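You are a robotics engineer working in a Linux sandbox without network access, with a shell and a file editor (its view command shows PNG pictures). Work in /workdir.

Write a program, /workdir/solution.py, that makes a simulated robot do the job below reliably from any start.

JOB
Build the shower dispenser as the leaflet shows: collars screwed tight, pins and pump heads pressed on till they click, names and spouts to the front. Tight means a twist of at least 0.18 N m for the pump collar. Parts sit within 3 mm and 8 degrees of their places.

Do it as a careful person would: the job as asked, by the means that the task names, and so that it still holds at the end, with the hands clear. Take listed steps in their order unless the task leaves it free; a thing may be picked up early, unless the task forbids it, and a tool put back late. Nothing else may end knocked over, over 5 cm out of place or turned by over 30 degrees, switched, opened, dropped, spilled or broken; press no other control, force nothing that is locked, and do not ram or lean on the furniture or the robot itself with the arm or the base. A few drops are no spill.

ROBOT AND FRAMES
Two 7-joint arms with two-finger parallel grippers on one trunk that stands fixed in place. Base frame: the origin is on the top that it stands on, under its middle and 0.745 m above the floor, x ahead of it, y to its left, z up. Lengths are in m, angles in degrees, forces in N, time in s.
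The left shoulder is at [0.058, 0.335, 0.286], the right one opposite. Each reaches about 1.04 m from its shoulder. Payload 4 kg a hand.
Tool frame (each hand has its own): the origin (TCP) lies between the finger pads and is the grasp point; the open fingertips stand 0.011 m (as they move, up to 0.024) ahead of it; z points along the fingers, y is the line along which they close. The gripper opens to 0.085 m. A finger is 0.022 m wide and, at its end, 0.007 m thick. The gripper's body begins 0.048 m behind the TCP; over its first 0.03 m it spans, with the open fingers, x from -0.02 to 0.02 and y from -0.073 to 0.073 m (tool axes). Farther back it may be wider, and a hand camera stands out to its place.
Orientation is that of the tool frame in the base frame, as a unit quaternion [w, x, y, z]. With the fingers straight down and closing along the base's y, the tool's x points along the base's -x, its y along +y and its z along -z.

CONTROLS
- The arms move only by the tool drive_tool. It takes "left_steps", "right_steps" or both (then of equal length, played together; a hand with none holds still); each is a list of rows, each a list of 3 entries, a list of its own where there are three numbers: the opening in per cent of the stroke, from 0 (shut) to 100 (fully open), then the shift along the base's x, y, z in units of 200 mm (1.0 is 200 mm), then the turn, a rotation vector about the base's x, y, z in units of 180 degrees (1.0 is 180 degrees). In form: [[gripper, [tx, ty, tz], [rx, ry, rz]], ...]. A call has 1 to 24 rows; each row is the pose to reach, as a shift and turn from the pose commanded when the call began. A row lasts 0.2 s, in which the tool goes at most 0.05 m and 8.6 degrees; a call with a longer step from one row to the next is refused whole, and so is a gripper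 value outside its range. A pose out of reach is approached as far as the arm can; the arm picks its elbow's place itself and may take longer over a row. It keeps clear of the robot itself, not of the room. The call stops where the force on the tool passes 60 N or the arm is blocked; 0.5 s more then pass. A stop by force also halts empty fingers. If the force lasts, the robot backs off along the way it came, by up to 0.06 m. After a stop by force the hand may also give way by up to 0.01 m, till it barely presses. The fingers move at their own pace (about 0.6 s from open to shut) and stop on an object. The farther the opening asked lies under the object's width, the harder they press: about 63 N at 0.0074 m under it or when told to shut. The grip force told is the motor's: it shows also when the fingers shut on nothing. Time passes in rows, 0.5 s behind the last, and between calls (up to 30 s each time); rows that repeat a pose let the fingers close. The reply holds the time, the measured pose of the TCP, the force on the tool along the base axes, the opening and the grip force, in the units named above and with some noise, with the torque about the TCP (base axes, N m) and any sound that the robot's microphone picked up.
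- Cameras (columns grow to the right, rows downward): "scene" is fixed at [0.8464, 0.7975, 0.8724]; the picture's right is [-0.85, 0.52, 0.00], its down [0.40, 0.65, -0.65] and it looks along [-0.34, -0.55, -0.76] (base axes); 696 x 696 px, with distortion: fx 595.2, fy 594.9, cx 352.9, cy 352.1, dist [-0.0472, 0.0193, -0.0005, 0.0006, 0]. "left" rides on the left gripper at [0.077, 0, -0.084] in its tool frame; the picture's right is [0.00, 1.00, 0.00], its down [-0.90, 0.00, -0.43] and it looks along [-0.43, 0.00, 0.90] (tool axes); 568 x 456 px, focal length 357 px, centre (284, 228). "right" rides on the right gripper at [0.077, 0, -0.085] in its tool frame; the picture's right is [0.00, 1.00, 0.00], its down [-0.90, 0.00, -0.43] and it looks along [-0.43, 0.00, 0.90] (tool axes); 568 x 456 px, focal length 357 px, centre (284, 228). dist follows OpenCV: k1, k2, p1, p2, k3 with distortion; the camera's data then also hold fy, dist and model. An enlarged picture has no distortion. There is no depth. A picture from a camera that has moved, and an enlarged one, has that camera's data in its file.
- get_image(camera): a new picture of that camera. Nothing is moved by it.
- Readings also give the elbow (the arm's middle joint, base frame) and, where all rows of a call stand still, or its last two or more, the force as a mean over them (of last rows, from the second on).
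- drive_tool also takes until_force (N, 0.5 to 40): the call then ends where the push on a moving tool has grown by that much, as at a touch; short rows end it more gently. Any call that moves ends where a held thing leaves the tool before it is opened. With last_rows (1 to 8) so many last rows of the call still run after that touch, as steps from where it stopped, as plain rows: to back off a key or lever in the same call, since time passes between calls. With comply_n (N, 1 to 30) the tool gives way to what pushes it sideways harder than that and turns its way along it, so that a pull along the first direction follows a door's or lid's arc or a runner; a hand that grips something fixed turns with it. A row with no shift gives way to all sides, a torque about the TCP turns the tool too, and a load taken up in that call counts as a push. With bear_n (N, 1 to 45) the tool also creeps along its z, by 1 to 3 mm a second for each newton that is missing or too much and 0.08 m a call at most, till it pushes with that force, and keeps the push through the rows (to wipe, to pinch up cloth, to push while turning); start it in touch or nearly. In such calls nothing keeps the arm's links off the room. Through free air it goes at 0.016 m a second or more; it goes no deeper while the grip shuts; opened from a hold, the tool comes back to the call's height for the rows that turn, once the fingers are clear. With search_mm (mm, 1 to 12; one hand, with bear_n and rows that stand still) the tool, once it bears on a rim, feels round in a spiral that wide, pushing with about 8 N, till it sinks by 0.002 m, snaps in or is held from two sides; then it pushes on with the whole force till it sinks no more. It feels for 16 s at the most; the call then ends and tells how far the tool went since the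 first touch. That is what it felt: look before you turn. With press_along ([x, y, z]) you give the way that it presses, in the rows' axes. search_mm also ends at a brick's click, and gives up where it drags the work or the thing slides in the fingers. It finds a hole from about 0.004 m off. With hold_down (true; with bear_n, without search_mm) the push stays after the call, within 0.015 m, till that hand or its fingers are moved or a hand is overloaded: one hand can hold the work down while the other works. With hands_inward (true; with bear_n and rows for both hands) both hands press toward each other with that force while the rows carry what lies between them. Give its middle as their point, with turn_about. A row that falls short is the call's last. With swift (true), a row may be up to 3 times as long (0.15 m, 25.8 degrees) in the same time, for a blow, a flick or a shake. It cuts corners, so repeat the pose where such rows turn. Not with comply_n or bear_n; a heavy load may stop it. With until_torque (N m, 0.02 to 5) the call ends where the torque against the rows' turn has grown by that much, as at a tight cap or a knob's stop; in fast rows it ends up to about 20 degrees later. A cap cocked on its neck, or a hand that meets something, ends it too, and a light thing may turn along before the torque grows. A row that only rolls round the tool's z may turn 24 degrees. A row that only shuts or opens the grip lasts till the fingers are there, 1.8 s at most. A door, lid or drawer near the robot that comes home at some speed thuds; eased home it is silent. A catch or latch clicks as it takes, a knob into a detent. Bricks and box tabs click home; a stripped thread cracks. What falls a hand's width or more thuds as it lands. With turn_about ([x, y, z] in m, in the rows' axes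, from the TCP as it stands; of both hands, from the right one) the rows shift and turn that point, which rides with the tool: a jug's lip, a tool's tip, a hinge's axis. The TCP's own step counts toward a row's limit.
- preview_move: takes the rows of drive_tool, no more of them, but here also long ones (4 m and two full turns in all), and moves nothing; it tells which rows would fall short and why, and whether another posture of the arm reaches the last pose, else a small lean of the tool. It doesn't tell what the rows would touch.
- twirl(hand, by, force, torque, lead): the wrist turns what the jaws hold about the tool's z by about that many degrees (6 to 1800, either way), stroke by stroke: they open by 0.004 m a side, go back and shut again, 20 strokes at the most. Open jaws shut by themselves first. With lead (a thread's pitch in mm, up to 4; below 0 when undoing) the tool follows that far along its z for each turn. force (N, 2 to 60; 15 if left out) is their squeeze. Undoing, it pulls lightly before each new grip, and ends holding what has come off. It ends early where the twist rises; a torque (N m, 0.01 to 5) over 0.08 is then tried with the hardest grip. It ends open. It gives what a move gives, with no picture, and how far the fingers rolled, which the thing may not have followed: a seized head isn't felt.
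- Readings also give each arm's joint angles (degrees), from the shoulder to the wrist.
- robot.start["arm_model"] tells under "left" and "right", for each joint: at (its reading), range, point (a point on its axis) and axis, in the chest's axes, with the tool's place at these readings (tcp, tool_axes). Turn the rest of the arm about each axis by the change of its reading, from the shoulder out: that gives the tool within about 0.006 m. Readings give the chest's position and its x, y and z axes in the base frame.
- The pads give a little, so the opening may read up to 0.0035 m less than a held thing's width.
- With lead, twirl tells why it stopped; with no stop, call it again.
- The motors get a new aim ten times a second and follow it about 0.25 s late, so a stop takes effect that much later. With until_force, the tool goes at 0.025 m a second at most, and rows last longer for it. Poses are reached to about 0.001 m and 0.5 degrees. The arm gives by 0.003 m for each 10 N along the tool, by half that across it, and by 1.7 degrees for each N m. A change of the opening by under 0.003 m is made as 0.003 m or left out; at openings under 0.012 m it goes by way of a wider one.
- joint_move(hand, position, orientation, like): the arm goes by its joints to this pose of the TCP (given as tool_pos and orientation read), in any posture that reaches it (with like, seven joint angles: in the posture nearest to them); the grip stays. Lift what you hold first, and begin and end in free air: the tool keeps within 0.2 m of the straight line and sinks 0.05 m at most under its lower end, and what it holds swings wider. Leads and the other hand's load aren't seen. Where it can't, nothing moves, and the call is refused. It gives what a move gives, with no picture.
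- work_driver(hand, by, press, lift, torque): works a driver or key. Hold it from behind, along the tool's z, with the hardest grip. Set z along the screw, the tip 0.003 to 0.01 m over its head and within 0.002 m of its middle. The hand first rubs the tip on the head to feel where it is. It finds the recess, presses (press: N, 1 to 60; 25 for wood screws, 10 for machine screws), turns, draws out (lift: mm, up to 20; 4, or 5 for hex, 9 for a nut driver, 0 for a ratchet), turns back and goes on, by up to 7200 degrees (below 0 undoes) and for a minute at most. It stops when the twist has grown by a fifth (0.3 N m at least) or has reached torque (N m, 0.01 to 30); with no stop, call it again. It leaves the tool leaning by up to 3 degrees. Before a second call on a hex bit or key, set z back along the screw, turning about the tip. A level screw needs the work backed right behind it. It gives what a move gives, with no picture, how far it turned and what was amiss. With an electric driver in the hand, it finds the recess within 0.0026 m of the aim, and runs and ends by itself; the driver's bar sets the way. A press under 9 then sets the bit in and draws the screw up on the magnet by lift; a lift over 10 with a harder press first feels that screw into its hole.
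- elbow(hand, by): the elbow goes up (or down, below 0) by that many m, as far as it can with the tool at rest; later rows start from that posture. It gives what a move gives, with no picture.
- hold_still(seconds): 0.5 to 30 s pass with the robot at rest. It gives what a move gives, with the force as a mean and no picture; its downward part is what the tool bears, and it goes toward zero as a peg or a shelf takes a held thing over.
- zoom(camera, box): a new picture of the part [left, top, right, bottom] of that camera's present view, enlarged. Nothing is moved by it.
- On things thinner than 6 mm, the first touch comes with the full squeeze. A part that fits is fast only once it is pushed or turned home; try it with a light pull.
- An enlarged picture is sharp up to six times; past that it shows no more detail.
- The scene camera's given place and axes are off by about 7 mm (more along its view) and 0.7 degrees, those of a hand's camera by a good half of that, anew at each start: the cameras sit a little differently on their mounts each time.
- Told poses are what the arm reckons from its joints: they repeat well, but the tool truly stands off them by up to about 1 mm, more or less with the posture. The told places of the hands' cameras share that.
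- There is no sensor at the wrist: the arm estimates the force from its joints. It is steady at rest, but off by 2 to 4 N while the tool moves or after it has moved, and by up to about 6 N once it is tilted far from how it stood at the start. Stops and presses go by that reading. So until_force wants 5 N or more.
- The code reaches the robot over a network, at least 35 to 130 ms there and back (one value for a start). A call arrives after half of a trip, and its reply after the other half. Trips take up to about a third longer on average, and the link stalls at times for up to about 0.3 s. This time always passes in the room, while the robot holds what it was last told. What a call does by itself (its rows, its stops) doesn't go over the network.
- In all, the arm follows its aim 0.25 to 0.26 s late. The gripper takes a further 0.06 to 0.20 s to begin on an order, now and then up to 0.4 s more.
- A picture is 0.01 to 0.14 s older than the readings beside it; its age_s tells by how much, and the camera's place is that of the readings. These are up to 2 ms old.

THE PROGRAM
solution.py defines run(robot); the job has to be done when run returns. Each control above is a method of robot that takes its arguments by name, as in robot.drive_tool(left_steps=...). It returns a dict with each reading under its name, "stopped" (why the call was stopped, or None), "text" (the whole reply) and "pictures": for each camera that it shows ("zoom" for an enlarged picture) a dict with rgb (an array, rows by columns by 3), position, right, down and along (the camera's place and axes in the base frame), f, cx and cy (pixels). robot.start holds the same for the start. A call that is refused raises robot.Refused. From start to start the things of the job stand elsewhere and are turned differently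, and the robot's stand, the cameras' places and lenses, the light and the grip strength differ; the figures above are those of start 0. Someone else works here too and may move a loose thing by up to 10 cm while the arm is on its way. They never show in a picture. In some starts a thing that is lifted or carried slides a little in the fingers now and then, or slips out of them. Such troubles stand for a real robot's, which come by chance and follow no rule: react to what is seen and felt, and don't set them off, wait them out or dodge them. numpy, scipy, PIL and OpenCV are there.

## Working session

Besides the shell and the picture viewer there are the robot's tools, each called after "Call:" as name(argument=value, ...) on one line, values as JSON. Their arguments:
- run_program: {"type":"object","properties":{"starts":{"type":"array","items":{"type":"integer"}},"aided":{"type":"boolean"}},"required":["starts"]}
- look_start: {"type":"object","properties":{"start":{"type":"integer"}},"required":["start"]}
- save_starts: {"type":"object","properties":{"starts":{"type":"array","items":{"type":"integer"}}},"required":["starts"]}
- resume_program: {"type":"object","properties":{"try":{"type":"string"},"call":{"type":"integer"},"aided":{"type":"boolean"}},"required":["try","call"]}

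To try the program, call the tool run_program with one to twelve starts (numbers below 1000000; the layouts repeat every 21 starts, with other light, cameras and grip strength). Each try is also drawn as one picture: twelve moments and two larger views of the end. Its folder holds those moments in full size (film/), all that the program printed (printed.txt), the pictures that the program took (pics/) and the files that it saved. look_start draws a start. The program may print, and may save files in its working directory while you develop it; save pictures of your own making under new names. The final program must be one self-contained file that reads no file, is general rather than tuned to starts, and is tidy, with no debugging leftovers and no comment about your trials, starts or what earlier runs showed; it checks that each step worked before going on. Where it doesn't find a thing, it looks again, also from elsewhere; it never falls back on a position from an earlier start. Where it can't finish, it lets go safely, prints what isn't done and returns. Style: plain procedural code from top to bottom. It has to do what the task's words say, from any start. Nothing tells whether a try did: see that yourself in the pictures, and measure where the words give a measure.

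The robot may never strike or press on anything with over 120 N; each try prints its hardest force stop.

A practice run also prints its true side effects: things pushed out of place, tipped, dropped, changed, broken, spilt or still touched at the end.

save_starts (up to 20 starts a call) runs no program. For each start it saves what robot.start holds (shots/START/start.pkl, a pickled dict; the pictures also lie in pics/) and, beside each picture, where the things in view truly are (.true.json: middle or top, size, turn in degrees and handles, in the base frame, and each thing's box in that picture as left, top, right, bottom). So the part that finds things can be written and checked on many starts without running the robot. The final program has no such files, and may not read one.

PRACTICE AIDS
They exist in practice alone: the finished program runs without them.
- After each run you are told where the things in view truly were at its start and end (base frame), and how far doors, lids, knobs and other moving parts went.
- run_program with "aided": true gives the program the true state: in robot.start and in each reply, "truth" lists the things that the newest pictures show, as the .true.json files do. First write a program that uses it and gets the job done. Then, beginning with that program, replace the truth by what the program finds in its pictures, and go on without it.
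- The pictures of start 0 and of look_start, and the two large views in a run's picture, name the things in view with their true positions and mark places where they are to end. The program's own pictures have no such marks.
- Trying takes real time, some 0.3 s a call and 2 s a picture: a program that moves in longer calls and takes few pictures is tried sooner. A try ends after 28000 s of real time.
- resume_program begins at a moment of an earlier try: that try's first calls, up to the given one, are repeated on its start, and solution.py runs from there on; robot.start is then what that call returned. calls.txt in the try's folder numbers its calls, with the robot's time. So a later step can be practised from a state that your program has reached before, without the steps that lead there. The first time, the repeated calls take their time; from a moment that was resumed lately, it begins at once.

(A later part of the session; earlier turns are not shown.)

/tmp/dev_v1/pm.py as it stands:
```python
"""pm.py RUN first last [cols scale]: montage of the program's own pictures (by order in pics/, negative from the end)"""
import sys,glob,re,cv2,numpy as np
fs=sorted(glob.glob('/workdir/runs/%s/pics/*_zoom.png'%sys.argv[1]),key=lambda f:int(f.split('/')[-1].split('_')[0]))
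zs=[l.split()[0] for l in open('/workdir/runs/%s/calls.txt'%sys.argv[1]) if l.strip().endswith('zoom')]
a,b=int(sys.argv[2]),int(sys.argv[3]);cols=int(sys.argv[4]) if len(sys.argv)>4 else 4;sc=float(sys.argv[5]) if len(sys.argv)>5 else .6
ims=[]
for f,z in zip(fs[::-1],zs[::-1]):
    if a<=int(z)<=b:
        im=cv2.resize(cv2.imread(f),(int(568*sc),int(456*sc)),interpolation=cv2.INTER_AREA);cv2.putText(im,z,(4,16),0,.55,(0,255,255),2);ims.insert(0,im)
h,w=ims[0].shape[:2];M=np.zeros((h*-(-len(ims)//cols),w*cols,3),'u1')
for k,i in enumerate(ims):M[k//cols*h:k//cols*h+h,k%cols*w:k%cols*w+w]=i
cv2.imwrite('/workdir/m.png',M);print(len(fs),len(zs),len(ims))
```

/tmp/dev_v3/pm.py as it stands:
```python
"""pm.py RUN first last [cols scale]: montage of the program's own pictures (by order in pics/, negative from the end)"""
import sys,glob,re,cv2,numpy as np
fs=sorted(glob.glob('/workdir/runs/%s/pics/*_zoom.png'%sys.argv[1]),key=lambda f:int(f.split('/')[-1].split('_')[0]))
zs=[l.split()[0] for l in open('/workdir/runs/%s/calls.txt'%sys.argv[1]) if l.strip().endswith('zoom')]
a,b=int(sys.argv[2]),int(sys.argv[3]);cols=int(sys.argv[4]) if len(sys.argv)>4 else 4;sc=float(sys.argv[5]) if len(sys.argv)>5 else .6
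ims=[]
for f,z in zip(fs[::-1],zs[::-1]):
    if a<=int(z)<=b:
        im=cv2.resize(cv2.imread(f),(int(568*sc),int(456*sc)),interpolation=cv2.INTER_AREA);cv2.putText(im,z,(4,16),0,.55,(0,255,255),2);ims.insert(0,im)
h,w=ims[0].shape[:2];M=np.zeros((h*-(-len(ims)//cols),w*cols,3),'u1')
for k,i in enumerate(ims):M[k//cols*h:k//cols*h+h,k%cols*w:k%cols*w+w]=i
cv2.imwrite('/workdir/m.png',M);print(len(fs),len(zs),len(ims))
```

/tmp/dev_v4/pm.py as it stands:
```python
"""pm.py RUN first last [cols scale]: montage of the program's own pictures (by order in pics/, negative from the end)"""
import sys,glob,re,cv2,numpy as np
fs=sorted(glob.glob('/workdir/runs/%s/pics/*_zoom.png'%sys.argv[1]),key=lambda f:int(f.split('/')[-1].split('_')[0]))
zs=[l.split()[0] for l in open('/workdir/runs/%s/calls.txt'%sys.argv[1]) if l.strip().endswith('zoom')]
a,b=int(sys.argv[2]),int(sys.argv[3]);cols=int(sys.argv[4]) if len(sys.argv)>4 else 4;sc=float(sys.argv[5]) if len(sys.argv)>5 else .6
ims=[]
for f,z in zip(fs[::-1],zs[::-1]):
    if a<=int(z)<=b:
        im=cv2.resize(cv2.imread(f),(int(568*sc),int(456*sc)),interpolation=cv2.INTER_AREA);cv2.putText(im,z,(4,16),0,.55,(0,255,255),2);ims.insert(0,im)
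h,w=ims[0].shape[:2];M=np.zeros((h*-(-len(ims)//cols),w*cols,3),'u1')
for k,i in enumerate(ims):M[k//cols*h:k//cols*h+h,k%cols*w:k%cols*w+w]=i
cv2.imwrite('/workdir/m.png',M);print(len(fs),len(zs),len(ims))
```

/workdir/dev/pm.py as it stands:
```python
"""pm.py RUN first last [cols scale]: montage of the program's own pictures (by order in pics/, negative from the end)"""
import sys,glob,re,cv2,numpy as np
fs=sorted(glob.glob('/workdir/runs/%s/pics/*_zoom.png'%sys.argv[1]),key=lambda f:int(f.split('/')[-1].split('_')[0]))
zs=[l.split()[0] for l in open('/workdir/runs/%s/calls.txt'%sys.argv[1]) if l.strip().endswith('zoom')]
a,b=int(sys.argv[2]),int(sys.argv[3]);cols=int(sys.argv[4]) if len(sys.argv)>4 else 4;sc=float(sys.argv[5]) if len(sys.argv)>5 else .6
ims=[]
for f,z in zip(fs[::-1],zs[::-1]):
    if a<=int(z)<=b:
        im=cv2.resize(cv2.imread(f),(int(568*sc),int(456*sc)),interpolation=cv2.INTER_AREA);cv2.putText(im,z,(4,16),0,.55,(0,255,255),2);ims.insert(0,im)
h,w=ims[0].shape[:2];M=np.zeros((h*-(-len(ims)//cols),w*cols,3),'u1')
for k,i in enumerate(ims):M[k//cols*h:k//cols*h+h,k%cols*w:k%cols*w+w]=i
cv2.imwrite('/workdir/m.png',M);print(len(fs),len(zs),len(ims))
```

```bash
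cd /workdir; cat dev/p6_look.py
```

```text
# ---------------------------------------------------------------- looking

LENSES = {}
CASTS = {}
MAT_COLOUR = np.array([-0.085, 0, -0.085])
PLAIN, CERTAIN, SURE, DOUBTFUL, LIKELY = 0.86, 0.8, 0.72, 0.62, 0.55


def lens(name):
    """A camera's whole view as the camera stands now, without a new picture."""
    return dict(LENSES[name], told=tool(name) @ MOUNT) if name in HANDS else LENSES[name]


def white_balance(view):
    """Note a camera's colour cast by how it has shown the bare mat so far."""
    casts = CASTS.setdefault(view['name'], [])
    if len(view['mat']) > 250:
        colour = np.median(np.log(sample(view['rgb'], view['mat']) + 6.0), 0)
        casts.append(np.clip(colour - colour[1] - MAT_COLOUR, -0.12, 0.12))
    if casts:
        view['cast'] = np.median(casts, 0)


def snap(name, points=None):
    """A new picture without distortion: the part of the view round the points, or all of it."""
    if not STATE['steady']:
        command('hold_still', seconds=0.5)
    whole = lens(name)
    size = np.array(whole['rgb'].shape[1::-1], float)
    middle, half = size / 2, size / 2
    if points is not None:
        pixels = np.clip(project(whole, points), 0, size)
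        half = size / 2 * np.clip((np.ptp(pixels, axis=0) / size).max() + 0.04, 1 / 6, 1)
        middle = np.clip((pixels.min(0) + pixels.max(0)) / 2, half, size - half)
    window = np.r_[middle - half, middle + half].round().astype(int).tolist()
    view = as_view(command('zoom', camera=name, box=window)['pictures']['zoom'], name)
    if name in HANDS:
        view['tool'] = frame(tool(name)[:3, 3], view['told'][:3, :3] @ MOUNT[:3, :3].T)
        view.update(told=view['tool'] @ MOUNT, blockers=[(fingers(width(name)), view['tool'])])
    else:
        view['blockers'] = arm_solids('left') + arm_solids('right') + robot_feet()
    if 'mat' in FIXED:
        h, w = view['rgb'].shape[:2]
        pixels = lattice(range(6, w, 12), range(6, h, 12))
        ground = on_level(view, pixels, MAT_TOP + 1)
        bare = depth_in(MAT['solids'][0], apply(inverse(FIXED['mat'][1]), ground) - [0, 0, 3]) > 0
        view['mat'] = pixels[bare & ~covered(view, ground, standing())]
        white_balance(view)
    return view


def around(body, T, margin=6):
    """The corners of a box round a shape."""
    return apply(T, corners(body, margin))


def correct_eye(view, seen, true):
    """Set a camera's mount right by a thing that it saw at one pose and that truly has another."""
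    EYES[view['name']] = inverse(view['told']) @ true @ inverse(seen) @ camera(view)


def calibrate(hand):
    """Find how a hand's camera sits, from where it sees the finger pads at three openings."""
    pairs = []
    for opening in (30, 58, STROKE):
        set_opening(hand, opening)
        shown = pads(width(hand))
        view = snap(hand, around(shown, tool(hand), 5))
        pairs.append((dict(view, blockers=[]), pads(width(hand))))
    T = view['tool']
    shifts = lattice(np.arange(-12, 13), np.arange(-12, 13), np.arange(-12, 13, 2)) @ camera(view)[:3, :3].T
    scores = sum(scan(shot, shown, T, shifts, 0.8) for shot, shown in pairs[1:])
    trials = [fit(pairs, shift(*shifts[k]) @ T, (8, 8, 8, 0.5, 0.5, 0.5), (1.5, 1.2, 1, 0.6, 0.4), prior=T) for k in np.argsort(-scores)[:8]]
    seen, share, _ = fit(pairs, max(trials, key=lambda t: t[1])[0], (8, 8, 8, 1, 1, 1), (1, 0.7, 0.5, 0.4, 0.3, 0.3, 0.3), prior=T)
    correct_eye(view, seen, T)
    return share > 0.55


def viewpoints(hand, point, distance, part):
    """Tool poses from which the hand's camera looks at a point, the easiest to reach first; a part there should not be hidden."""
    world, found, leans = obstacles(hand), [], (20, 0, 35)
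    for lean, yaw in itertools.product(leans, range(0, 360, 30)):
        T = shift(*point) @ turn('z', yaw) @ DOWN @ turn('y', lean) @ inverse(MOUNT @ shift(0, 0, distance))
        q, cost = postures(hand, T)
        if len(q) and clearance(np.vstack([placed(hand_cloud(STROKE)[::3], [T]), arm_cloud(hand, q[0])]), world) > 15:
            eye = dict(name=hand, told=T @ MOUNT, blockers=[])
            if not covered(eye, np.array([point]) + [0, 0, 30], [FIXED['leaflet']])[0]:
                blocked = covered(eye, apply(part['pose'], part['body']['P']), standing(part)).mean() if part else 0
                found.append((cost[0] + np.abs(q[0] - joints(hand)).max() / 100 + leans.index(lean) * 0.7 + 6 * blocked, T))
    return [T for _, T in sorted(found, key=first)]


def look_from(point, distance, skip=0, part=None):
    """Bring a hand's camera over a point, passing over the easiest views if told to. Gives the hand, or None."""
    for hand in sorted(HANDS, key=lambda h: abs(np.linalg.norm(ARMS[h]['shoulder'][:2] - point[:2]) - 450) - 150 * (h == STATE['busy'])):
        poses = viewpoints(hand, point, distance, part)
        for T in (poses[skip:] + poses[:skip])[:3]:
            if use(hand) and travel(hand, T):
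                open_to(hand, STROKE)
                return hand
    return None


def use(hand):
    """Make a hand the working one, and park the other."""
    STATE['busy'] = hand
    return park(HANDS[hand == 'left'])


def levelled(T):
    return shift(T[0, 3], T[1, 3], MAT_TOP) @ turn('z', heading(T[:, 0]))


def set_base(T):
    WORK[:] = T
    FIXED['base'] = BASE['solids'] + STOPS, T


WORK = np.eye(4)


def find_workplace():
    """Find the mat, the dispenser's base and the leaflet, and set the scene camera right by the base."""
    view = snap('scene')
    score, mat = search(view, MAT, 'mat', shift(0, 0, MAT_TOP), about_z(range(0, 180, 3)), np.array([400.0, 0]), 550)
    if score < 0.5:
        return False
    mat = fit([(view, MAT)], mat, (30, 30, 0, 0, 0, 5), (15, 10, 6, 4, 3))[0]
    near = snap('scene', around(MAT, mat, 0) * [0.6, 0.6, 1] + apply(mat, MAT['core']) * [0.4, 0.4, 0])
    tries = []
    for way in (mat, mat @ shift(*MAT['core']) @ turn('z', 180) @ shift(*-MAT['core'])):
        T = search(near, BASE, 'paper', shift(0, 0, MAT_TOP), about_z(heading(way[:, 0]) + np.arange(-12, 13, 4)), apply(way, BASE['core']), 60)[1]
        if T is not None:
            T = fit([(near, BASE)], T, (9, 9, 0, 0, 0, 3), (4, 3, 2, 2, 1.5, 1))[0]
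            tries.append((agreement(near, BASE, 'paper', T), way, T))
    score, mat, seen = max(tries, key=first, default=(0, None, None))
    if score < LIKELY:
        return False
    close = snap('scene', around(BASE, seen))
    seen = fit([(close, BASE)], align(close, BASE, seen, 1.2, (-1, 0, 1)), (9, 9, 20, 1, 1, 2), (2, 2, 1.5, 1.2, 1, 0.7, 0.5, 0.5))[0]
    set_base(seen)
    FIXED['mat'] = MAT['solids'], mat
    if not find_leaflet(view):
        return False
    for attempt in range(3):
        hand = look_from(apply(WORK, BASE['core']), 300, 3 * attempt)
        if hand:
            above = snap(hand, around(BASE, WORK, 25))
            T = search(above, BASE, 'paper', shift(0, 0, MAT_TOP), about_z(heading(WORK[:, 0]) + np.arange(-4, 5, 2)), apply(WORK, BASE['core']), 45)[1]
            if T is not None:
                T = align(above, BASE, align(above, BASE, T, 2, (-2, -1, 0, 1, 2)), 0.8, (-0.5, 0, 0.5))
                T = fit([(above, BASE)], T, (9, 9, 2, 0.1, 0.1, 3), (2, 1.5, 1.2, 1, 0.7, 0.5, 0.4))[0]
                if agreement(above, BASE, 'paper', T) > LIKELY:
                    break
    else:
        return False
    set_base(levelled(T))
    correct_eye(close, seen, WORK)
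    mat = shift(*(WORK @ inverse(seen) @ mat)[:2, 3], MAT_TOP) @ turn('z', heading(WORK[:, 0]))
    FIXED['mat'] = MAT['solids'], fit([(view, MAT)], mat, (20, 20, 0, 0, 0, 3), (12, 8, 5, 3, 2))[0]
    return find_leaflet(view)


def find_leaflet(view):
    FIXED.pop('leaflet', None)
    score, T = search(view, LEAFLET, 'paper', LEANING, about_z(heading(WORK[:, 0]) + np.arange(-24, 25, 2)), apply(WORK, [-200, 0, 0]), 140)
    if score < 0.5:
        return False
    FIXED['leaflet'] = [box(-14, 3, -214, 214, -5, 302)], fit([(view, LEAFLET)], T, (20, 20, 0, 0, 0, 5), (10, 7, 5, 4, 3))[0]
    return True


def headings(part, way, step=7.5):
    """The turns about the vertical under which a part that lies in this way looks different."""
    if abs(way['pose'][2, 2]) < 0.99:
        return np.arange(0, 360, step)
    return np.arange(0, 360 / part['turns'], step) if part['turns'] else [0]


def colour_of(part, way):
    return 'wood' if way['by_holder'] else part['colour']


def rating(view, part, way, T, others):
    """How well a part that lies in a way at T agrees with a view, and what share of it the view shows."""
    score = agreement(view, way['body'], colour_of(part, way), T, others)
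    ring = unit(lattice((-2, -1, 1, 2), (-2, -1, 1, 2), [0]))
    if way['by_holder']:
        score *= 1 - 0.5 * sample(likeness(view, 'wood'), project(view, apply(T, 4 * ring + [0, 0, 5]))).mean()
    if part['kind'] == 'head' and T[2, 2] > 0.8:
        middle, rim = (np.median(sample(view['rgb'], project(view, apply(T, r * ring + [0, 0, 18])))) + 6 for r in (2, 8))
        score *= 0.7 + 0.3 * ramp(middle / rim, 0.55, 0.75)
    if part['colour'] == 'white' and way is part['anyhow']:
        inner = apply(T, 0.7 * part['body']['P'][::5] + 0.3 * part['core'])
        score *= ramp(sample(likeness(view, 'white'), project(view, inner)).mean(), 0.2, 0.6)
    return score, share_shown(view, way['body'], T, others)


def doubt(view, part, T):
    """What it takes off a part's agreement at T that the view shows other, known things there."""
    rest_of_kit = [p for p in PARTS if p is not part and p['pose'] is not None]
    core, others = apply(T, part['core']), standing(part)
    for twin in rest_of_kit:
        if (twin['kind'], twin['colour']) == (part['kind'], part['colour']) and np.linalg.norm(on_level(view, project(view, where(twin)), core[2]) - core) < 8:
            return 1.0
    if part['name'] not in view['like']:
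        shapes = [(BASE, WORK), (MAT_RIM, FIXED['mat'][1])] + [(p['detail'], p['pose']) for p in rest_of_kit]
        view['like'][part['name']] = [np.vstack(column) for column in zip(*(edge_points(view, body, U, others)[1:3] for body, U in shapes))]
    known, known_normal = view['like'][part['name']]
    pixels, normal = edge_points(view, part['body'], T, others)[1:3]
    scale, apart = view['f'] / np.linalg.norm(core - camera(view)[:3, 3]), pixels[:, None] - known
    same = (np.abs((apart * known_normal).sum(2)) < scale + 0.5) & (np.linalg.norm(apart, axis=2) < 2.2 * scale + 1) & (np.abs(normal @ known_normal.T) > 0.9)
    return 0.5 * max(np.average(same.any(1), weights=fair_shares(normal)) - 0.1, 0) if len(pixels) else 1.0


def leeway(part, way, T):
    """How far a fit may shift and turn a part that lies in a way."""
    lean = 4 if part['turns'] == 0 and abs(T[2, 2]) < 0.9 else 0.2
    return (5, 5, 6, 6, 6, 6) if way is part['anyhow'] else (5, 5, 0.4 if part['size'] > 100 else 0.1, lean, lean, 8)


def refine(view, part, way, T, others):
    """Fit a part that lies in the given way to a view, from near its pose. Gives how well it agrees, and the pose."""
    body, spread, reaches = way['body'], leeway(part, way, T), (1.2, 0.9, 0.6, 0.4)
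    if way is part['anyhow']:
        rough = [(silhouette(view, part['colour']), body)]
        for reach in np.geomspace(part['size'] / 14, 1.2, 4):
            T = fit(rough, T, spread, (reach, reach), others)[0]
    else:
        yaws = np.arange(-4, 5) * np.clip(200 / part['size'], 1, 2) if len(headings(part, way)) > 1 else (0,)
        T, reaches = align(view, body, T, max(part['size'] / 220, 0.5), yaws, others), (1.6,) + reaches
    T = fit([(view, body)], T, spread, reaches, others)[0]
    score, shown = rating(view, part, way, T, others)
    return score * ramp(shown, 0.15, 0.62), T


def recognise(part, view, spot, radius):
    """How a part lies that a view shows within radius of a spot: how well it agrees, the way of lying, and the pose."""
    others, best, pixel = standing(part), (0.0, None, None), project(view, spot)
    cloud, step = part_cloud(part), 2.5 if part['turns'] == 2 else 7.5
    firm = standing(*[p for p in PARTS if not p['done']])
    for way, level, fineness in itertools.product(part['rests'], (MAT_TOP, 0.0), (120, 190) if part['turns'] == 2 else (120,)):
        pose = raised(way['pose'], level)
        centre = on_level(view, pixel, apply(pose, part['core'])[2]) + (apply(pose, way['body']['core']) - apply(pose, part['core']))
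        if level in (support(centre, -radius - 4), support(centre, radius + 4)):
            score, T = search(view, way['body'], colour_of(part, way), pose, about_z(headings(part, way, step)), centre, radius, others, fineness)
            if score > 0.35:
                score, T = refine(view, part, way, T, others)
                points = placed(cloud, [T])
                score -= 0.04 * (way is not part['rests'][0]) + 0.2 * (level > support(apply(T, part['core']), 4)) + 0.07 * (clearance(points, others) < -4)
                if score > max(best[0], 0.4) and clearance(points, firm) > -4:
                    best = max(best, (score - doubt(view, part, T), way, T), key=first)
    return best


def leanings(part):
    """Turns that bring all the sides of a part to the top that look different."""
    turns = 4 if part['kind'] == 'plate' else part['turns']
    return [turn('y', tilt) @ turn('z', roll) for tilt in range(0, 181, 15)
            for roll in np.linspace(0, 360 / max(turns, 1), int(24 * np.sin(np.radians(tilt)) / turns) + 1 if turns else 1, endpoint=False)]


def tipped(part, T, axis, degrees):
    """The pose T turned about one of a part's axes through its core."""
    return T @ shift(*part['core']) @ turn(axis, degrees) @ shift(*-part['core'])


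def unsteady(part, T, others):
    """How far a part at T floats over what is under it, and what its not resting there takes off its agreement."""
    points = apply(T, part_cloud(part, 3 + part['size'] / 60)[:, :3])
    apart = distances(points, others + [TABLE])
    feet = points[apart < max(apart.min(), 0) + 4, :2] - apply(T, part['core'])[:2]
    overhang = -(feet @ unit(lattice(range(-2, 3), range(-2, 3))).T).max(0).min()
    return apart.min(), 0.2 * ramp(overhang, 3, 12)


def refine_anyhow(view, part, T, others):
    """Like refine, for a part that may lie at any slant; it has to rest on something and not be about to topple."""
    score, T = refine(view, part, part['anyhow'], T, others)
    floating = unsteady(part, T, others)[0]
    T = shift(*unit(T[:3, 3] - camera(view)[:3, 3]) * np.clip(floating, -10, 10)) @ T
    return score - 0.07 - 0.2 * ramp(abs(floating), 5, 20) - unsteady(part, T, others)[1] - (doubt(view, part, T) if score > 0.45 else 0), T


def weigh(views, part, way, T):
    """Fit a part that lies in a way to views from two sides. Gives how well it agrees with them, the way and the pose."""
    if way is None:
        return 0.0, None, None
    body, others, less = way['body'], standing(part), 0.03 * (way is not part['rests'][0])
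    if way is part['anyhow']:
        shifts = np.vstack([np.outer(range(-30, 31), unit(apply(T, part['core']) - camera(view)[:3, 3])) for view in views])
        T = shift(*shifts[sum(scan(view, body, T, shifts, 1, others) for view in views).argmax()]) @ T
    T = fit([(view, body) for view in views], T, leeway(part, way, T), (2.5, 2, 1.6, 1.2, 0.9, 0.6, 0.4), others)[0]
    if way is part['anyhow']:
        less = 0.06 + 0.2 * ramp(abs(unsteady(part, T, others)[0]), 5, 15)
    scores, shown = np.array([rating(view, part, way, T, others) for view in views]).T
    scores -= [doubt(view, part, T) for view in views]
    return scores @ shown / max(shown.sum(), 0.01) * ramp(shown.max(), 0.15, 0.55) - less, way, T


def recognise_anyhow(part, view, spot):
    """Like recognise, for a part that lies aslant on an edge or on other things."""
    others, leans = standing(part), np.array(leanings(part))
    starts = [search(view, part['body'], part['colour'], shift(*spot - part['core']), yaw @ leans, spot, 0.25 * part['size'], others, 45)[1]
              for yaw in about_z(range(0, 360, 15))]
    found = [(0.0, None)]
    for _ in range(3):
        found = sorted(found + [refine_anyhow(view, part, T, others) for T in starts if T is not None], key=first, reverse=True)
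        if not 0.42 < found[0][0] < PLAIN:
            break
        leaders = [T for k, (_, T) in enumerate(found) if T is not None and all(gap(T, U)[1] > 5 for _, U in found[:k] if U is not None)][:3]
        starts = [tipped(part, T, axis, 10 * side) for T in leaders for axis in 'xyz' for side in SIDES]
    return found[0][0], None if found[0][1] is None else part['anyhow'], found[0][1]


def read_label(part, view, T):
    """Of the four poses in which a name plate fills the same room as at T, the one that has its label where the view shows it."""
    eye, options = camera(view)[:3, 3], []
    before = WORK if part['pose'] is None else part['pose']
    for flip in (np.eye(4), turn('z', 180), turn('x', 180), turn('y', 180)):
        U = T @ shift(0, 0, 15) @ flip @ shift(0, 0, -15)
        facing = unit(apply(inverse(U), eye) - [0, 0, 15])[0]
        points = lattice([2.9 * np.sign(facing)], range(-15, 16, 2), LABEL_ROWS + [30 - z for z in LABEL_ROWS])
        pixels = project(view, apply(U, points))
        shown = in_picture(view, pixels) & ~covered(view, apply(U, points), standing(part) + [part['holder']] * bool(part['holder']))
        wrong = np.abs(1 - sample(likeness(view, part['colour']), pixels) - (facing > 0) * (points[:, 2] > 15))
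        options.append((ramp(abs(facing), 0.15, 0.35) * np.mean(wrong * shown) + gap(U, before)[1] / 2000, U))
    return min(options, key=first)[1]


def put_down(part, way, T, view=None):
    """Note that a part lies at T."""
    if way and way['holder'] and (not part['holder'] or way['holder'][0]['edges'] or gap(part['holder'][1], T)[0] < 15):
        part['holder'] = way['holder'], T
    if part['kind'] == 'bar' and T[2, 2] < 0:
        T = tipped(part, T, 'x', 180)
    if part['kind'] == 'trough' and view and T[2, 2] < -0.8:
        closed, hollow = (agreement(view, part['body'], 'white', U, standing(part)) for U in (T, tipped(part, T, 'x', 180)))
        if hollow > closed - 0.08:
            way, T = way if way is part['anyhow'] else part['rests'][0], tipped(part, T, 'x', 180)
    if part['turns'] == 0:
        level = unit(np.cross([0, 0, 1] if abs(T[2, 2]) < 0.98 else -WORK[:3, 0], T[:3, 2]))
        T = frame(T[:3, 3], np.column_stack([np.cross(level, T[:3, 2]), level, T[:3, 2]]))
    part.update(pose=read_label(part, view, T) if view and part['kind'] == 'plate' else T, rest=way)


def where(part):
    return apply(part['pose'], part['core'])


def candidates(part, way, view, spots):
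    """The likeliest poses round the spots for a part that lies in a way, each with a rough score."""
    others, turns = standing(part), about_z(headings(part, way))
    hits = [search(view, way['body'], colour_of(part, way), raised(way['pose'], c[2]), turns, c, TILE / 2, others) for c in spots]
    hits = [(score - doubt(view, part, T), T) for score, T in sorted(hits, key=first, reverse=True)[:9]
            if score > 0.42 and apply(inverse(WORK) @ T, part['core'])[0] < TABLE_FRONT]
    return [hit for hit in sorted(hits, key=first, reverse=True)[:5] if hit[0] > 0.38]


def landfall(part, view, point):
    """Where a part that is seen at a point comes to rest, going along the line of sight."""
    ray, world = unit(point - camera(view)[:3, 3]), standing(part) + [TABLE]
    need = min(part['body']['hi'] - part['body']['lo']) / 2 + 2
    steps = (point + t * ray for t in range(-30, 200, 3))
    return next((p for p in steps if clearance(np.array([[*p, need]]), world) < 0), point)


def sighting(part, close, score, way, T):
    """What a close view shows of a part; it counts for less at a spot where something else was taken for the part before."""
    errors = sum(np.linalg.norm(apply(T, part['core']) - spot) < 10 for spot in part['mistaken']) if way else 0
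    return score - 0.12 * errors, way, T, close


def seek(part, view, spots, least=SURE, anyhow=False):
    """Search a view for a part round the spots, and make sure of it in an enlarged picture. With anyhow, it may lie at any slant."""
    best, tried, hints = (least, None), [], []
    spots = spots[in_picture(view, project(view, spots), -view['f'] * 80 / camera(view)[2, 3])]
    for way in part['rests']:
        for score, T in candidates(part, way, view, spots) if best[0] < CERTAIN else ():
            core = apply(T, part['core'])
            hints += [(score - np.linalg.norm(core - part['lost_near']) / 2000, core)] if anyhow and not way['by_holder'] else []
            new = best[0] < CERTAIN and all(np.linalg.norm(core - c) > 0.2 * part['size'] for c in tried)
            if new and refine(view, part, way, T, standing(part))[0] > 0.4:
                tried.append(core)
                close = snap(view['name'], around(way['body'], T, 20))
                best = max(best, sighting(part, close, *recognise(part, close, core, min(0.4 * part['size'], 30))), key=first)
    tried = []
    for _, core in sorted(hints, key=first, reverse=True) if anyhow else ():
        core = landfall(part, view, core)
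        if best[0] < CERTAIN and len(tried) < 3 and all(np.linalg.norm(core - c) > 0.25 * part['size'] for c in tried):
            tried.append(core)
            close = snap(view['name'], core + (0.4 * part['size'] + 12) * lattice(SIDES, SIDES, SIDES))
            best = max(best, sighting(part, close, *recognise_anyhow(part, close, core)), key=first)
    if best[1] is not None:
        put_down(part, *best[1:])
    return best[1] is not None


TILE = 110.0


def tiles(centre, count):
    """Spots on the mat or the table, count of them to each side of a centre."""
    steps = range(-count, count + 1)
    return np.array([[*spot[:2], support(spot)] for spot in centre + TILE * lattice(steps, steps, [0])])


def over_dispenser():
    return apply(WORK, lattice((-20, 90), (-110, 0, 110), [95]))


def regions(anyhow):
    """Spots that cover the mat, and spots that cover the table round it; with anyhow also the top of the dispenser."""
    spots = tiles(WORK[:3, 3], 7)
    spots = spots[apply(inverse(WORK), spots)[:, 0] < TABLE_FRONT + 60]
    outside = -depth_in(MAT['solids'][0], apply(inverse(FIXED['mat'][1]), spots))
    return [spots[outside < 70]] + [over_dispenser()] * anyhow + [spots[(outside >= 70) & (outside < 290)]]


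def overview():
    """The scene camera's view of the workplace, with the arms out of the way."""
    for hand in HANDS:
        park(hand)
    return snap('scene', apply(WORK, lattice((-250, 220), (-560, 420), [0])))


def survey(parts):
    """Look for the parts with the scene camera, the big ones first."""
    view = overview()
    for spots in regions(False):
        for part in sorted(parts, key=lambda p: -np.prod(p['body']['hi'] - p['body']['lo']) * (1 + 9 * (p['kind'] == 'bottle'))):
            if part['pose'] is None:
                seek(part, view, spots)
```

```bash
cd /workdir; cat dev/p7_plan.py dev/p4_arm.py
```

```text
# ---------------------------------------------------------------- planning

HOVER = 70.0
LET_GO = 4.5
PAD_SPOTS = ((0, 99, 0), (0, 2.5, 1.5), (0, 1.6, 2.2), (7, 4, 1.2), (-7, 4, 1.2), (9.5, 1.3, 3), (-9.5, 1.3, 3))
PARKED_ARM = [rod(55, 0, 720)]
GRASPS = {}
PLANNED = {}
BLOCKED_SPOTS = []


def grasps(part):
    """All the ways to hold a part: the tool's poses and the fingertips' corners in the part's frame, the widths and the costs."""
    if part['kind'] not in GRASPS:
        rows = []
        for (point, line, across, depth), flip, tilt, (aside, deepest, extra) in itertools.product(part['grips'], (0, 180), range(-180, 180, 15), PAD_SPOTS):
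            G = shift(*point) @ line @ turn('z', flip) @ DOWN @ turn('y', tilt) @ shift(aside, 0, min(depth, deepest) - fingertip(across))
            tips = apply(G, lattice((-11, 11), (-across / 2, across / 2), [fingertip(across)]))
            out_of_view = 1.2 * (apply(inverse(G), corners(part['body']))[:, 0].max() > 80)
            rows.append((G, tips, across, extra + out_of_view + np.linalg.norm(point - part['core']) / 25 + across / 30))
        GRASPS[part['kind']] = [np.array(column) for column in zip(*rows)]
    return GRASPS[part['kind']]


def once(function, T, *arguments):
    """Work a thing out for a tool pose only once while a plan is made."""
    key = (function, (T[:3].round(2) + 0.0).tobytes()) + tuple(a for a in arguments if isinstance(a, (str, float)))
    if key not in PLANNED:
        PLANNED[key] = function(T, *arguments)
    return PLANNED[key]


def hand_room(T, across, opening, world):
    """The least room for a hand that comes to T along its fingers and closes there from opening to across."""
    there = np.vstack([hand_cloud(opening), hand_cloud(across + 2)[::2]])
    least = clearance(placed(there, [T]), world, 5.0)
    if least < 0:
        return least
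    return min(least, clearance(placed(hand_cloud(opening)[::2], [T @ shift(0, 0, -back) for back in (12, 35, HOVER)]), world, 5.0))


def way_in(T, across, world):
    """How wide to open for a grasp, and what the lack of room costs; None where there is no room."""
    options = []
    for spare in (16, 10, 6):
        least = hand_room(T, across, across + spare, world)
        if least > 0.35:
            options.append((1.5 / (0.5 + least) + 8 / spare, across + spare))
        if least > 0.9 or least < -6:
            break
    return min(options, default=None)


def release_height(T, across, drop, world):
    """How far over the pose T the hand has room to let go; None where that is more than drop."""
    height = 0.0
    while height <= drop:
        least = hand_room(raised(T, height), across, across + LET_GO, world)
        if least > 0.45:
            return height
        height += max(0.8 - least, 0.7)
    return None


def arm_cost(T, hand, world):
    """What the easiest posture costs in which the arm reaches T and keeps clear."""
    other = [(PARKED_ARM, shift(*ARMS[HANDS[hand == 'left']]['shoulder'][:2], 0))]
    for q, cost in itertools.islice(zip(*postures(hand, T)), 8):
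        if clearance(arm_cloud(hand, q), world + other, 1.0) > 0:
            return cost + 0.3 * np.abs(q - joints(hand)).max() / 90
    return np.inf


def lift_height(part):
    """How far a part has to rise to be clear of its holder, of the dispenser and of its neighbours."""
    cloud, world = part_cloud(part), surroundings(part)
    return next((up for up in range(25, 130, 10) if clearance(placed(cloud, [raised(part['pose'], up)]), world) > 8), 25)


def goals_at(part, T, way=None):
    """The poses that leave a part the same as at T; way is how it lies there, None in its place."""
    limits = dict(entry=10, drop=2.0, lean=77) if way else {key: part[key] for key in ('entry', 'drop', 'lean')}
    return [dict(limits, pose=T @ turn('z', yaw), way=way) for yaw in np.arange(0, 360, 360 / (part['turns'] or 12))]


def landing(part, hand, G, across, goal, world):
    """What it costs to put a part that is held by G at a goal, and how high over it to let go."""
    T = goal['pose'] @ G
    height = once(release_height, T, float(across), float(goal['drop']), world)
    if height is None or part['clicks'] and not goal['way'] and apply(G, [0, 0, fingertip(across)])[0] > 25:
        return np.inf, None
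    return height / 8 + max(once(arm_cost, raised(T, up), hand, world) for up in (0, goal['entry'] + 35)), height


def mishaps(part, hand, hold):
    """What a grasp costs for being like those that the hand has tried in vain."""
    gaps = [gap(hold, T) for h, T in part['failed'] if h == hand]
    return sum(8 * max(1 - far / 80 - turned / 60, 0) for far, turned in gaps)


def best_leg(part, T, lift, goals, world, bound=np.inf):
    """The cheapest way, under the bound, to take a part that lies at T to one of the goals; None if there is none."""
    if not goals:
        return None
    G, tips, across, price = grasps(part)
    upward = T[2, :3] @ G[:, :3, :3]
    usable = np.flatnonzero((upward[:, 2] < -0.22) & (np.abs(upward[:, 1]) < 0.6)
                            & (apply(T, tips)[..., 2].min(1) > support(apply(T, part['core'])) + 0.3))
    ends = np.array([goal['pose'][2, :3] for goal in goals]) @ G[usable, :3, :3]
    leans = [np.degrees(np.arccos(np.clip(-z, -1, 1))) for z in (upward[usable, 2:], ends[..., 2])]
    plain = price[usable, None] + sum(lean / 20 + (lean / 45) ** 2 for lean in leans)
    plain[(leans[1] > goals[0]['lean']) | (np.abs(ends[..., 1]) > 0.15)] = np.inf
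    best, with_part = None, world + [(part['body']['solids'], T)]
    for row, column in zip(*np.unravel_index(np.argsort(plain, axis=None), plain.shape)):
        i, goal = usable[row], goals[column]
        if plain[row, column] + 0.8 >= bound:
            break
        hold = T @ G[i]
        opening = once(way_in, hold, float(across[i]), with_part)
        for hand in HANDS * (opening is not None):
            cost = plain[row, column] + opening[0] + (hand != STATE['busy']) + mishaps(part, hand, hold)
            if cost < bound:
                cost += max(once(arm_cost, pose, hand, world) for pose in (hold, hold @ shift(0, 0, -HOVER), raised(hold, lift)))
            if cost < bound:
                more, height = landing(part, hand, G[i], across[i], goal, world)
                if cost + more < bound:
                    bound = cost + more
                    best = dict(cost=bound, hand=hand, G=G[i], across=across[i], opening=opening[1], goal=goal, height=height)
    return best


def upstanding(world):
    return [thing for thing in world if thing is not FIXED['mat'] and thing is not TABLE]


def free_spots(world, count=2):
    """Places on the mat that have the most room round them."""
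    spots = apply(FIXED['mat'][1], lattice(range(-20, 170, 25), range(-330, 331, 30), [0]))
    things = upstanding(world)
    worth = np.array([clearance(np.column_stack([p + [[0, 0, 5], [0, 0, 40]], [0, 0]]), things, 95.0) for p in spots])
    worth -= 0.04 * np.linalg.norm(spots - WORK[:3, 3], axis=1) + sum(np.maximum(80 - np.linalg.norm(spots - p, axis=1), 0) for p in BLOCKED_SPOTS)
    chosen = []
    for _ in range(count):
        chosen.append(spots[worth.argmax()])
        worth[np.linalg.norm(spots - chosen[-1], axis=1) < 130] = -1e3
    return chosen


def stopovers(part, world):
    """Poses on the mat in which a part could be put down on its way, each with its way of lying."""
    cloud, things = part_cloud(part), upstanding(world)
    for spot, way, flip in itertools.product(free_spots(world), part['rests'], (0, 180)):
        pose = way['pose'] @ turn('z', flip)
        if placed(cloud, [pose])[:, 2].min() < 1 and (not flip or part['kind'] == 'plate' and pose[2, 2] < 0.9):
            core = apply(pose, part['core'])
            for yaw in headings(part, way)[::4]:
                T = shift(*spot) @ turn('z', yaw + heading(WORK[:, 0])) @ shift(-core[0], -core[1], 0) @ pose
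                points = placed(cloud, [T])
                if clearance(points, things) > 6 and all(support(p) for p in points[::40, :3]):
                    yield T, way


def due(part):
    """Whether a part is the next in the leaflet's order."""
    return part is next(p for p in PARTS if not p['done'])


def by_stopover(part, lift, stops, goals, world, bound):
    """The first leg of the cheapest way, under the bound, that leads over one of the stops to one of the goals; None if there is none."""
    best = None
    for T, way in stops:
        leg = best_leg(part, part['pose'], lift, goals_at(part, T, way), world, bound - 3)
        onward = leg and best_leg(part, T, 25, goals, world, min(bound - leg['cost'], 30))
        if onward:
            best, bound = leg, leg['cost'] + onward['cost'] - 1.2
    return best


def plan(part, earlier=None):
    """The next leg of a part's way: straight to its place, or else to a stopover from which it can go on.

    A part whose turn has not come goes to a stopover. The stopover of an earlier plan is kept while it serves.
    """
    PLANNED.clear()
    world, goals, lift = surroundings(part), goals_at(part, WORK @ part['place']), lift_height(part)
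    if earlier and earlier['goal']['way']:
        best = best_leg(part, part['pose'], lift, goals_at(part, earlier['goal']['pose'], earlier['goal']['way']), world, earlier['cost'] + 3)
        if best:
            return best
    best = best_leg(part, part['pose'], lift, goals, world) if due(part) else None
    if best and best['cost'] < 16:
        return best
    stops = list(stopovers(part, world))
    if not best and not best_leg(part, part['pose'], lift, [goal for T, way in stops for goal in goals_at(part, T, way)], world):
        return None
    for _ in range(3):
        best = by_stopover(part, lift, stops, goals, world, best['cost'] - 8 if best else np.inf) or best
        if best:
            break
        goals = [goal for T, way in stops if best_leg(part, T, 25, goals, world, 17) for goal in goals_at(part, T, way)]
    return best


def pushes(part):
    """Ways to push a part that cannot be gripped to where it can, or off what it leans on.

    Gives the hand, its pose with the fingers shut 4 mm behind the part, and the shift.
    """
    PLANNED.clear()
    world, pose, core = surroundings(part), part['pose'], where(part)
    choices = goals_at(part, WORK @ part['place']), [goal for T, way in stopovers(part, world) for goal in goals_at(part, T, way)]
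    if any(best_leg(part, pose, lift_height(part), goals, world) for goals in choices):
        return
    cloud, things = placed(part_cloud(part, 4), [pose]), upstanding(world)
    for far, bearing in itertools.product((10, 15, 30, 55, 90), range(0, 360, 15)):
        facing = shift(core[0], core[1], 0) @ turn('z', bearing + heading(WORK[:, 0]))
        moves = [shift(*k * facing[:3, 0]) for k in np.linspace(0, far, far // 6 + 2)]
        topples = part['rest'] is part['anyhow'] and unsteady(part, moves[-1] @ pose, world)[1] > 0
        if far < 30 and not topples or clearance(placed(cloud, moves), things) < min(clearance(cloud, things), 0) - 1:
            continue
        ahead = apply(inverse(facing), cloud[:, :3])
        ahead = ahead[np.abs(ahead[:, 1]) < 7]
        moves.append(shift(*(far + 4) * facing[:3, 0]))
        for z, flip in itertools.product(np.arange(support(core, 20) + 1.2, ahead[:, 2].max() - 2.5, 4)[:5], (0, 180)):
            T = facing @ shift(ahead[ahead[:, 2] > z, 0].min() - 15, 0, z + fingertip(0)) @ turn('z', flip) @ DOWN
            if hand_room(T, 0, 0, world + [(part['body']['solids'], pose)]) > 0.5 and clearance(placed(hand_cloud(0), [M @ T for M in moves]), world) > 0.5:
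                cost, hand = min((mishaps(part, h, T) + max(arm_cost(U, h, world) for U in (raised(T, HOVER), T, moves[-1] @ T)), h) for h in HANDS)
                if cost < 7:
                    if topples or any(best_leg(part, shift(*0.8 * far * facing[:3, 0]) @ pose, 25, goals, world) for goals in choices):
                        yield hand, T, moves[-1]
                    break
# ---------------------------------------------------------------- the arms

HANDS = ('left', 'right')
SWIVELS = np.arange(-60, 61, 12)
STATE = {}
ARMS = {}


def command(name, **arguments):
    reply = getattr(STATE['robot'], name)(**arguments)
    STATE['clicks'] += 'snap' in str(reply.get('heard')) or 'click' in str(reply.get('heard'))
    if 'time_s' in reply:
        STATE.update(reply=reply, steady=name == 'hold_still')
    return reply


def tool(hand):
    w, x, y, z = STATE['reply'][hand + '_orientation']
    return frame(np.array(STATE['reply'][hand + '_tool_pos']) * 1000, Rotation.from_quat([x, y, z, w]).as_matrix())


def joints(hand):
    return np.array(STATE['reply'][hand + '_joint angles'], float)


def width(hand):
    return STATE['reply'][hand + '_gripper_width'] * 1000


def forward(hand, q):
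    """Tool frames, joint points and joint axes for rows of joint angles."""
    arm, q = ARMS[hand], np.atleast_2d(q)
    R, p = np.tile(np.eye(3), (len(q), 1, 1)), np.zeros((len(q), 3))
    points, axes = [], []
    for point, axis, change in zip(arm['point'], arm['axis'], np.radians(q - arm['at']).T):
        points.append(R @ point + p)
        axes.append(R @ axis)
        K = np.cross(np.eye(3), axis)
        R = R @ (np.eye(3) + np.sin(change)[:, None, None] * K + (1 - np.cos(change))[:, None, None] * (K @ K))
        p = points[-1] - R @ point
    T = np.tile(np.eye(4), (len(q), 1, 1))
    T[:, :3, :3], T[:, :3, 3] = R, p
    return T @ arm['tool'], np.stack(points, 1), np.stack(axes, 1)


def read_arms(start):
    """Take over the arms' models, and the lengths and senses that they have when stretched upright."""
    chest = frame(np.array(start['chest position']) * 1000, np.array(start['chest axes']).T)
    for hand in HANDS:
        model = start['arm_model'][hand]
        rot = Rotation.from_matrix(np.array(model['tool_axes']).T).as_matrix()
        arm = ARMS[hand] = dict(at=np.array(model['at']), range=np.array(model['range']), axis=unit(np.array(model['axis']) @ chest[:3, :3].T),
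                                point=apply(chest, np.array(model['point']) * 1000), tool=chest @ frame(np.array(model['tcp']) * 1000, rot))
        T, points, axes = (a[0] for a in forward(hand, np.zeros(7)))
        arm.update(shoulder=np.r_[points[0, :2], points[1, 2]], lengths=np.diff([points[1, 2], points[3, 2], points[5, 2], T[2, 3]]),
                   sense=np.sign(axes[np.arange(7), [2, 1, 2, 1, 2, 1, 2]]), upright=T[:3, :3], aim=tool(hand), opening=STROKE)


def settle(hand, q, T, rounds=3):
    """The joint angles nearest to the rows of q that put the tool at T."""
    for _ in range(rounds):
        now, points, axes = forward(hand, q)
        spin = Rotation.from_matrix(T[:3, :3] @ now[:, :3, :3].transpose(0, 2, 1)).as_rotvec()
        error = np.concatenate([T[:3, 3] - now[:, :3, 3], spin * 300], 1)
        J = np.concatenate([np.cross(axes, now[:, None, :3, 3] - points), axes * 300], 2)
        q = q + np.degrees(J @ np.linalg.solve(J.transpose(0, 2, 1) @ J + 25 * np.eye(6), error[..., None]))[..., 0]
    return q


def room(hand, q):
    """How far the nearest joint is from its limit."""
    limits = ARMS[hand]['range']
    return np.minimum(q - limits[:, 0], limits[:, 1] - q).min(-1)


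def zyz(R):
    outer = np.arctan2(R[:, 1, 2], R[:, 0, 2])
    middle = np.arccos(np.clip(R[:, 2, 2], -1, 1))
    both = np.arctan2(R[:, 1, 0] - R[:, 0, 1], R[:, 0, 0] + R[:, 1, 1])
    angles = np.degrees(np.column_stack([outer, middle, both - outer]))
    return angles, angles * [1, -1, 1] + [180, 0, 180]


def postures(hand, T):
    """Elbow-up joint angles that reach T, with a cost for each, the cheapest first."""
    arm = ARMS[hand]
    upper, lower, last = arm['lengths']
    reach = T[:3, 3] - last * T[:3, 2] - arm['shoulder']
    far, along = np.linalg.norm(reach), unit(reach)
    if not upper - lower + 50 < far < upper + lower - 8:
        return np.zeros((0, 7)), np.zeros(0)
    side = unit(np.cross([0, 0, 1], along))
    swivel = np.radians(SWIVELS)[:, None]
    out = np.cos(swivel) * np.cross(along, side) + np.sin(swivel) * side
    lift = np.arccos((upper ** 2 + far ** 2 - lower ** 2) / (2 * upper * far))
    bend = 180 - np.degrees(np.arccos((upper ** 2 + lower ** 2 - far ** 2) / (2 * upper * lower)))
    z, y = np.cos(lift) * along + np.sin(lift) * out, np.cross(out, along)
    R = np.stack([np.cross(y, z), y, z], 2)
    wrists = zyz((R @ turn('y', bend)[:3, :3]).transpose(0, 2, 1) @ T[:3, :3] @ arm['upright'].T)
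    q = np.vstack([np.column_stack([s, np.full(len(s), bend), w]) for s in zyz(R) for w in wrists])
    q, swivel = wrap(q * arm['sense']), np.tile(SWIVELS, 4)
    ok = (room(hand, q) > 0) & (np.abs(q[:, 2]) < 110)
    if not ok.any():
        return np.zeros((0, 7)), np.zeros(0)
    q, swivel = settle(hand, q[ok], T), swivel[ok]
    spare = room(hand, q)
    cost = (swivel / 40) ** 2 + (np.maximum(35 - spare, 0) / 18) ** 2 + (np.maximum(25 - np.abs(q[:, 5]), 0) / 12) ** 2 + (q[:, 4] / 150) ** 2
    near = np.linalg.norm(apply(T, lattice([0], [0], (0, -100, -200)))[:, :2] - arm['shoulder'][:2], axis=1).min()
    cost += (max(45 - bend, 0) / 16) ** 2 + (max(240 - near, 0) / 25) ** 2
    order = [i for i in np.argsort(cost) if spare[i] > 4]
    return q[order], cost[order]
```

```bash
cd /workdir; python dev/pm.py 036_start208 372 415 3 1.0
```

```text
257 257 8
```

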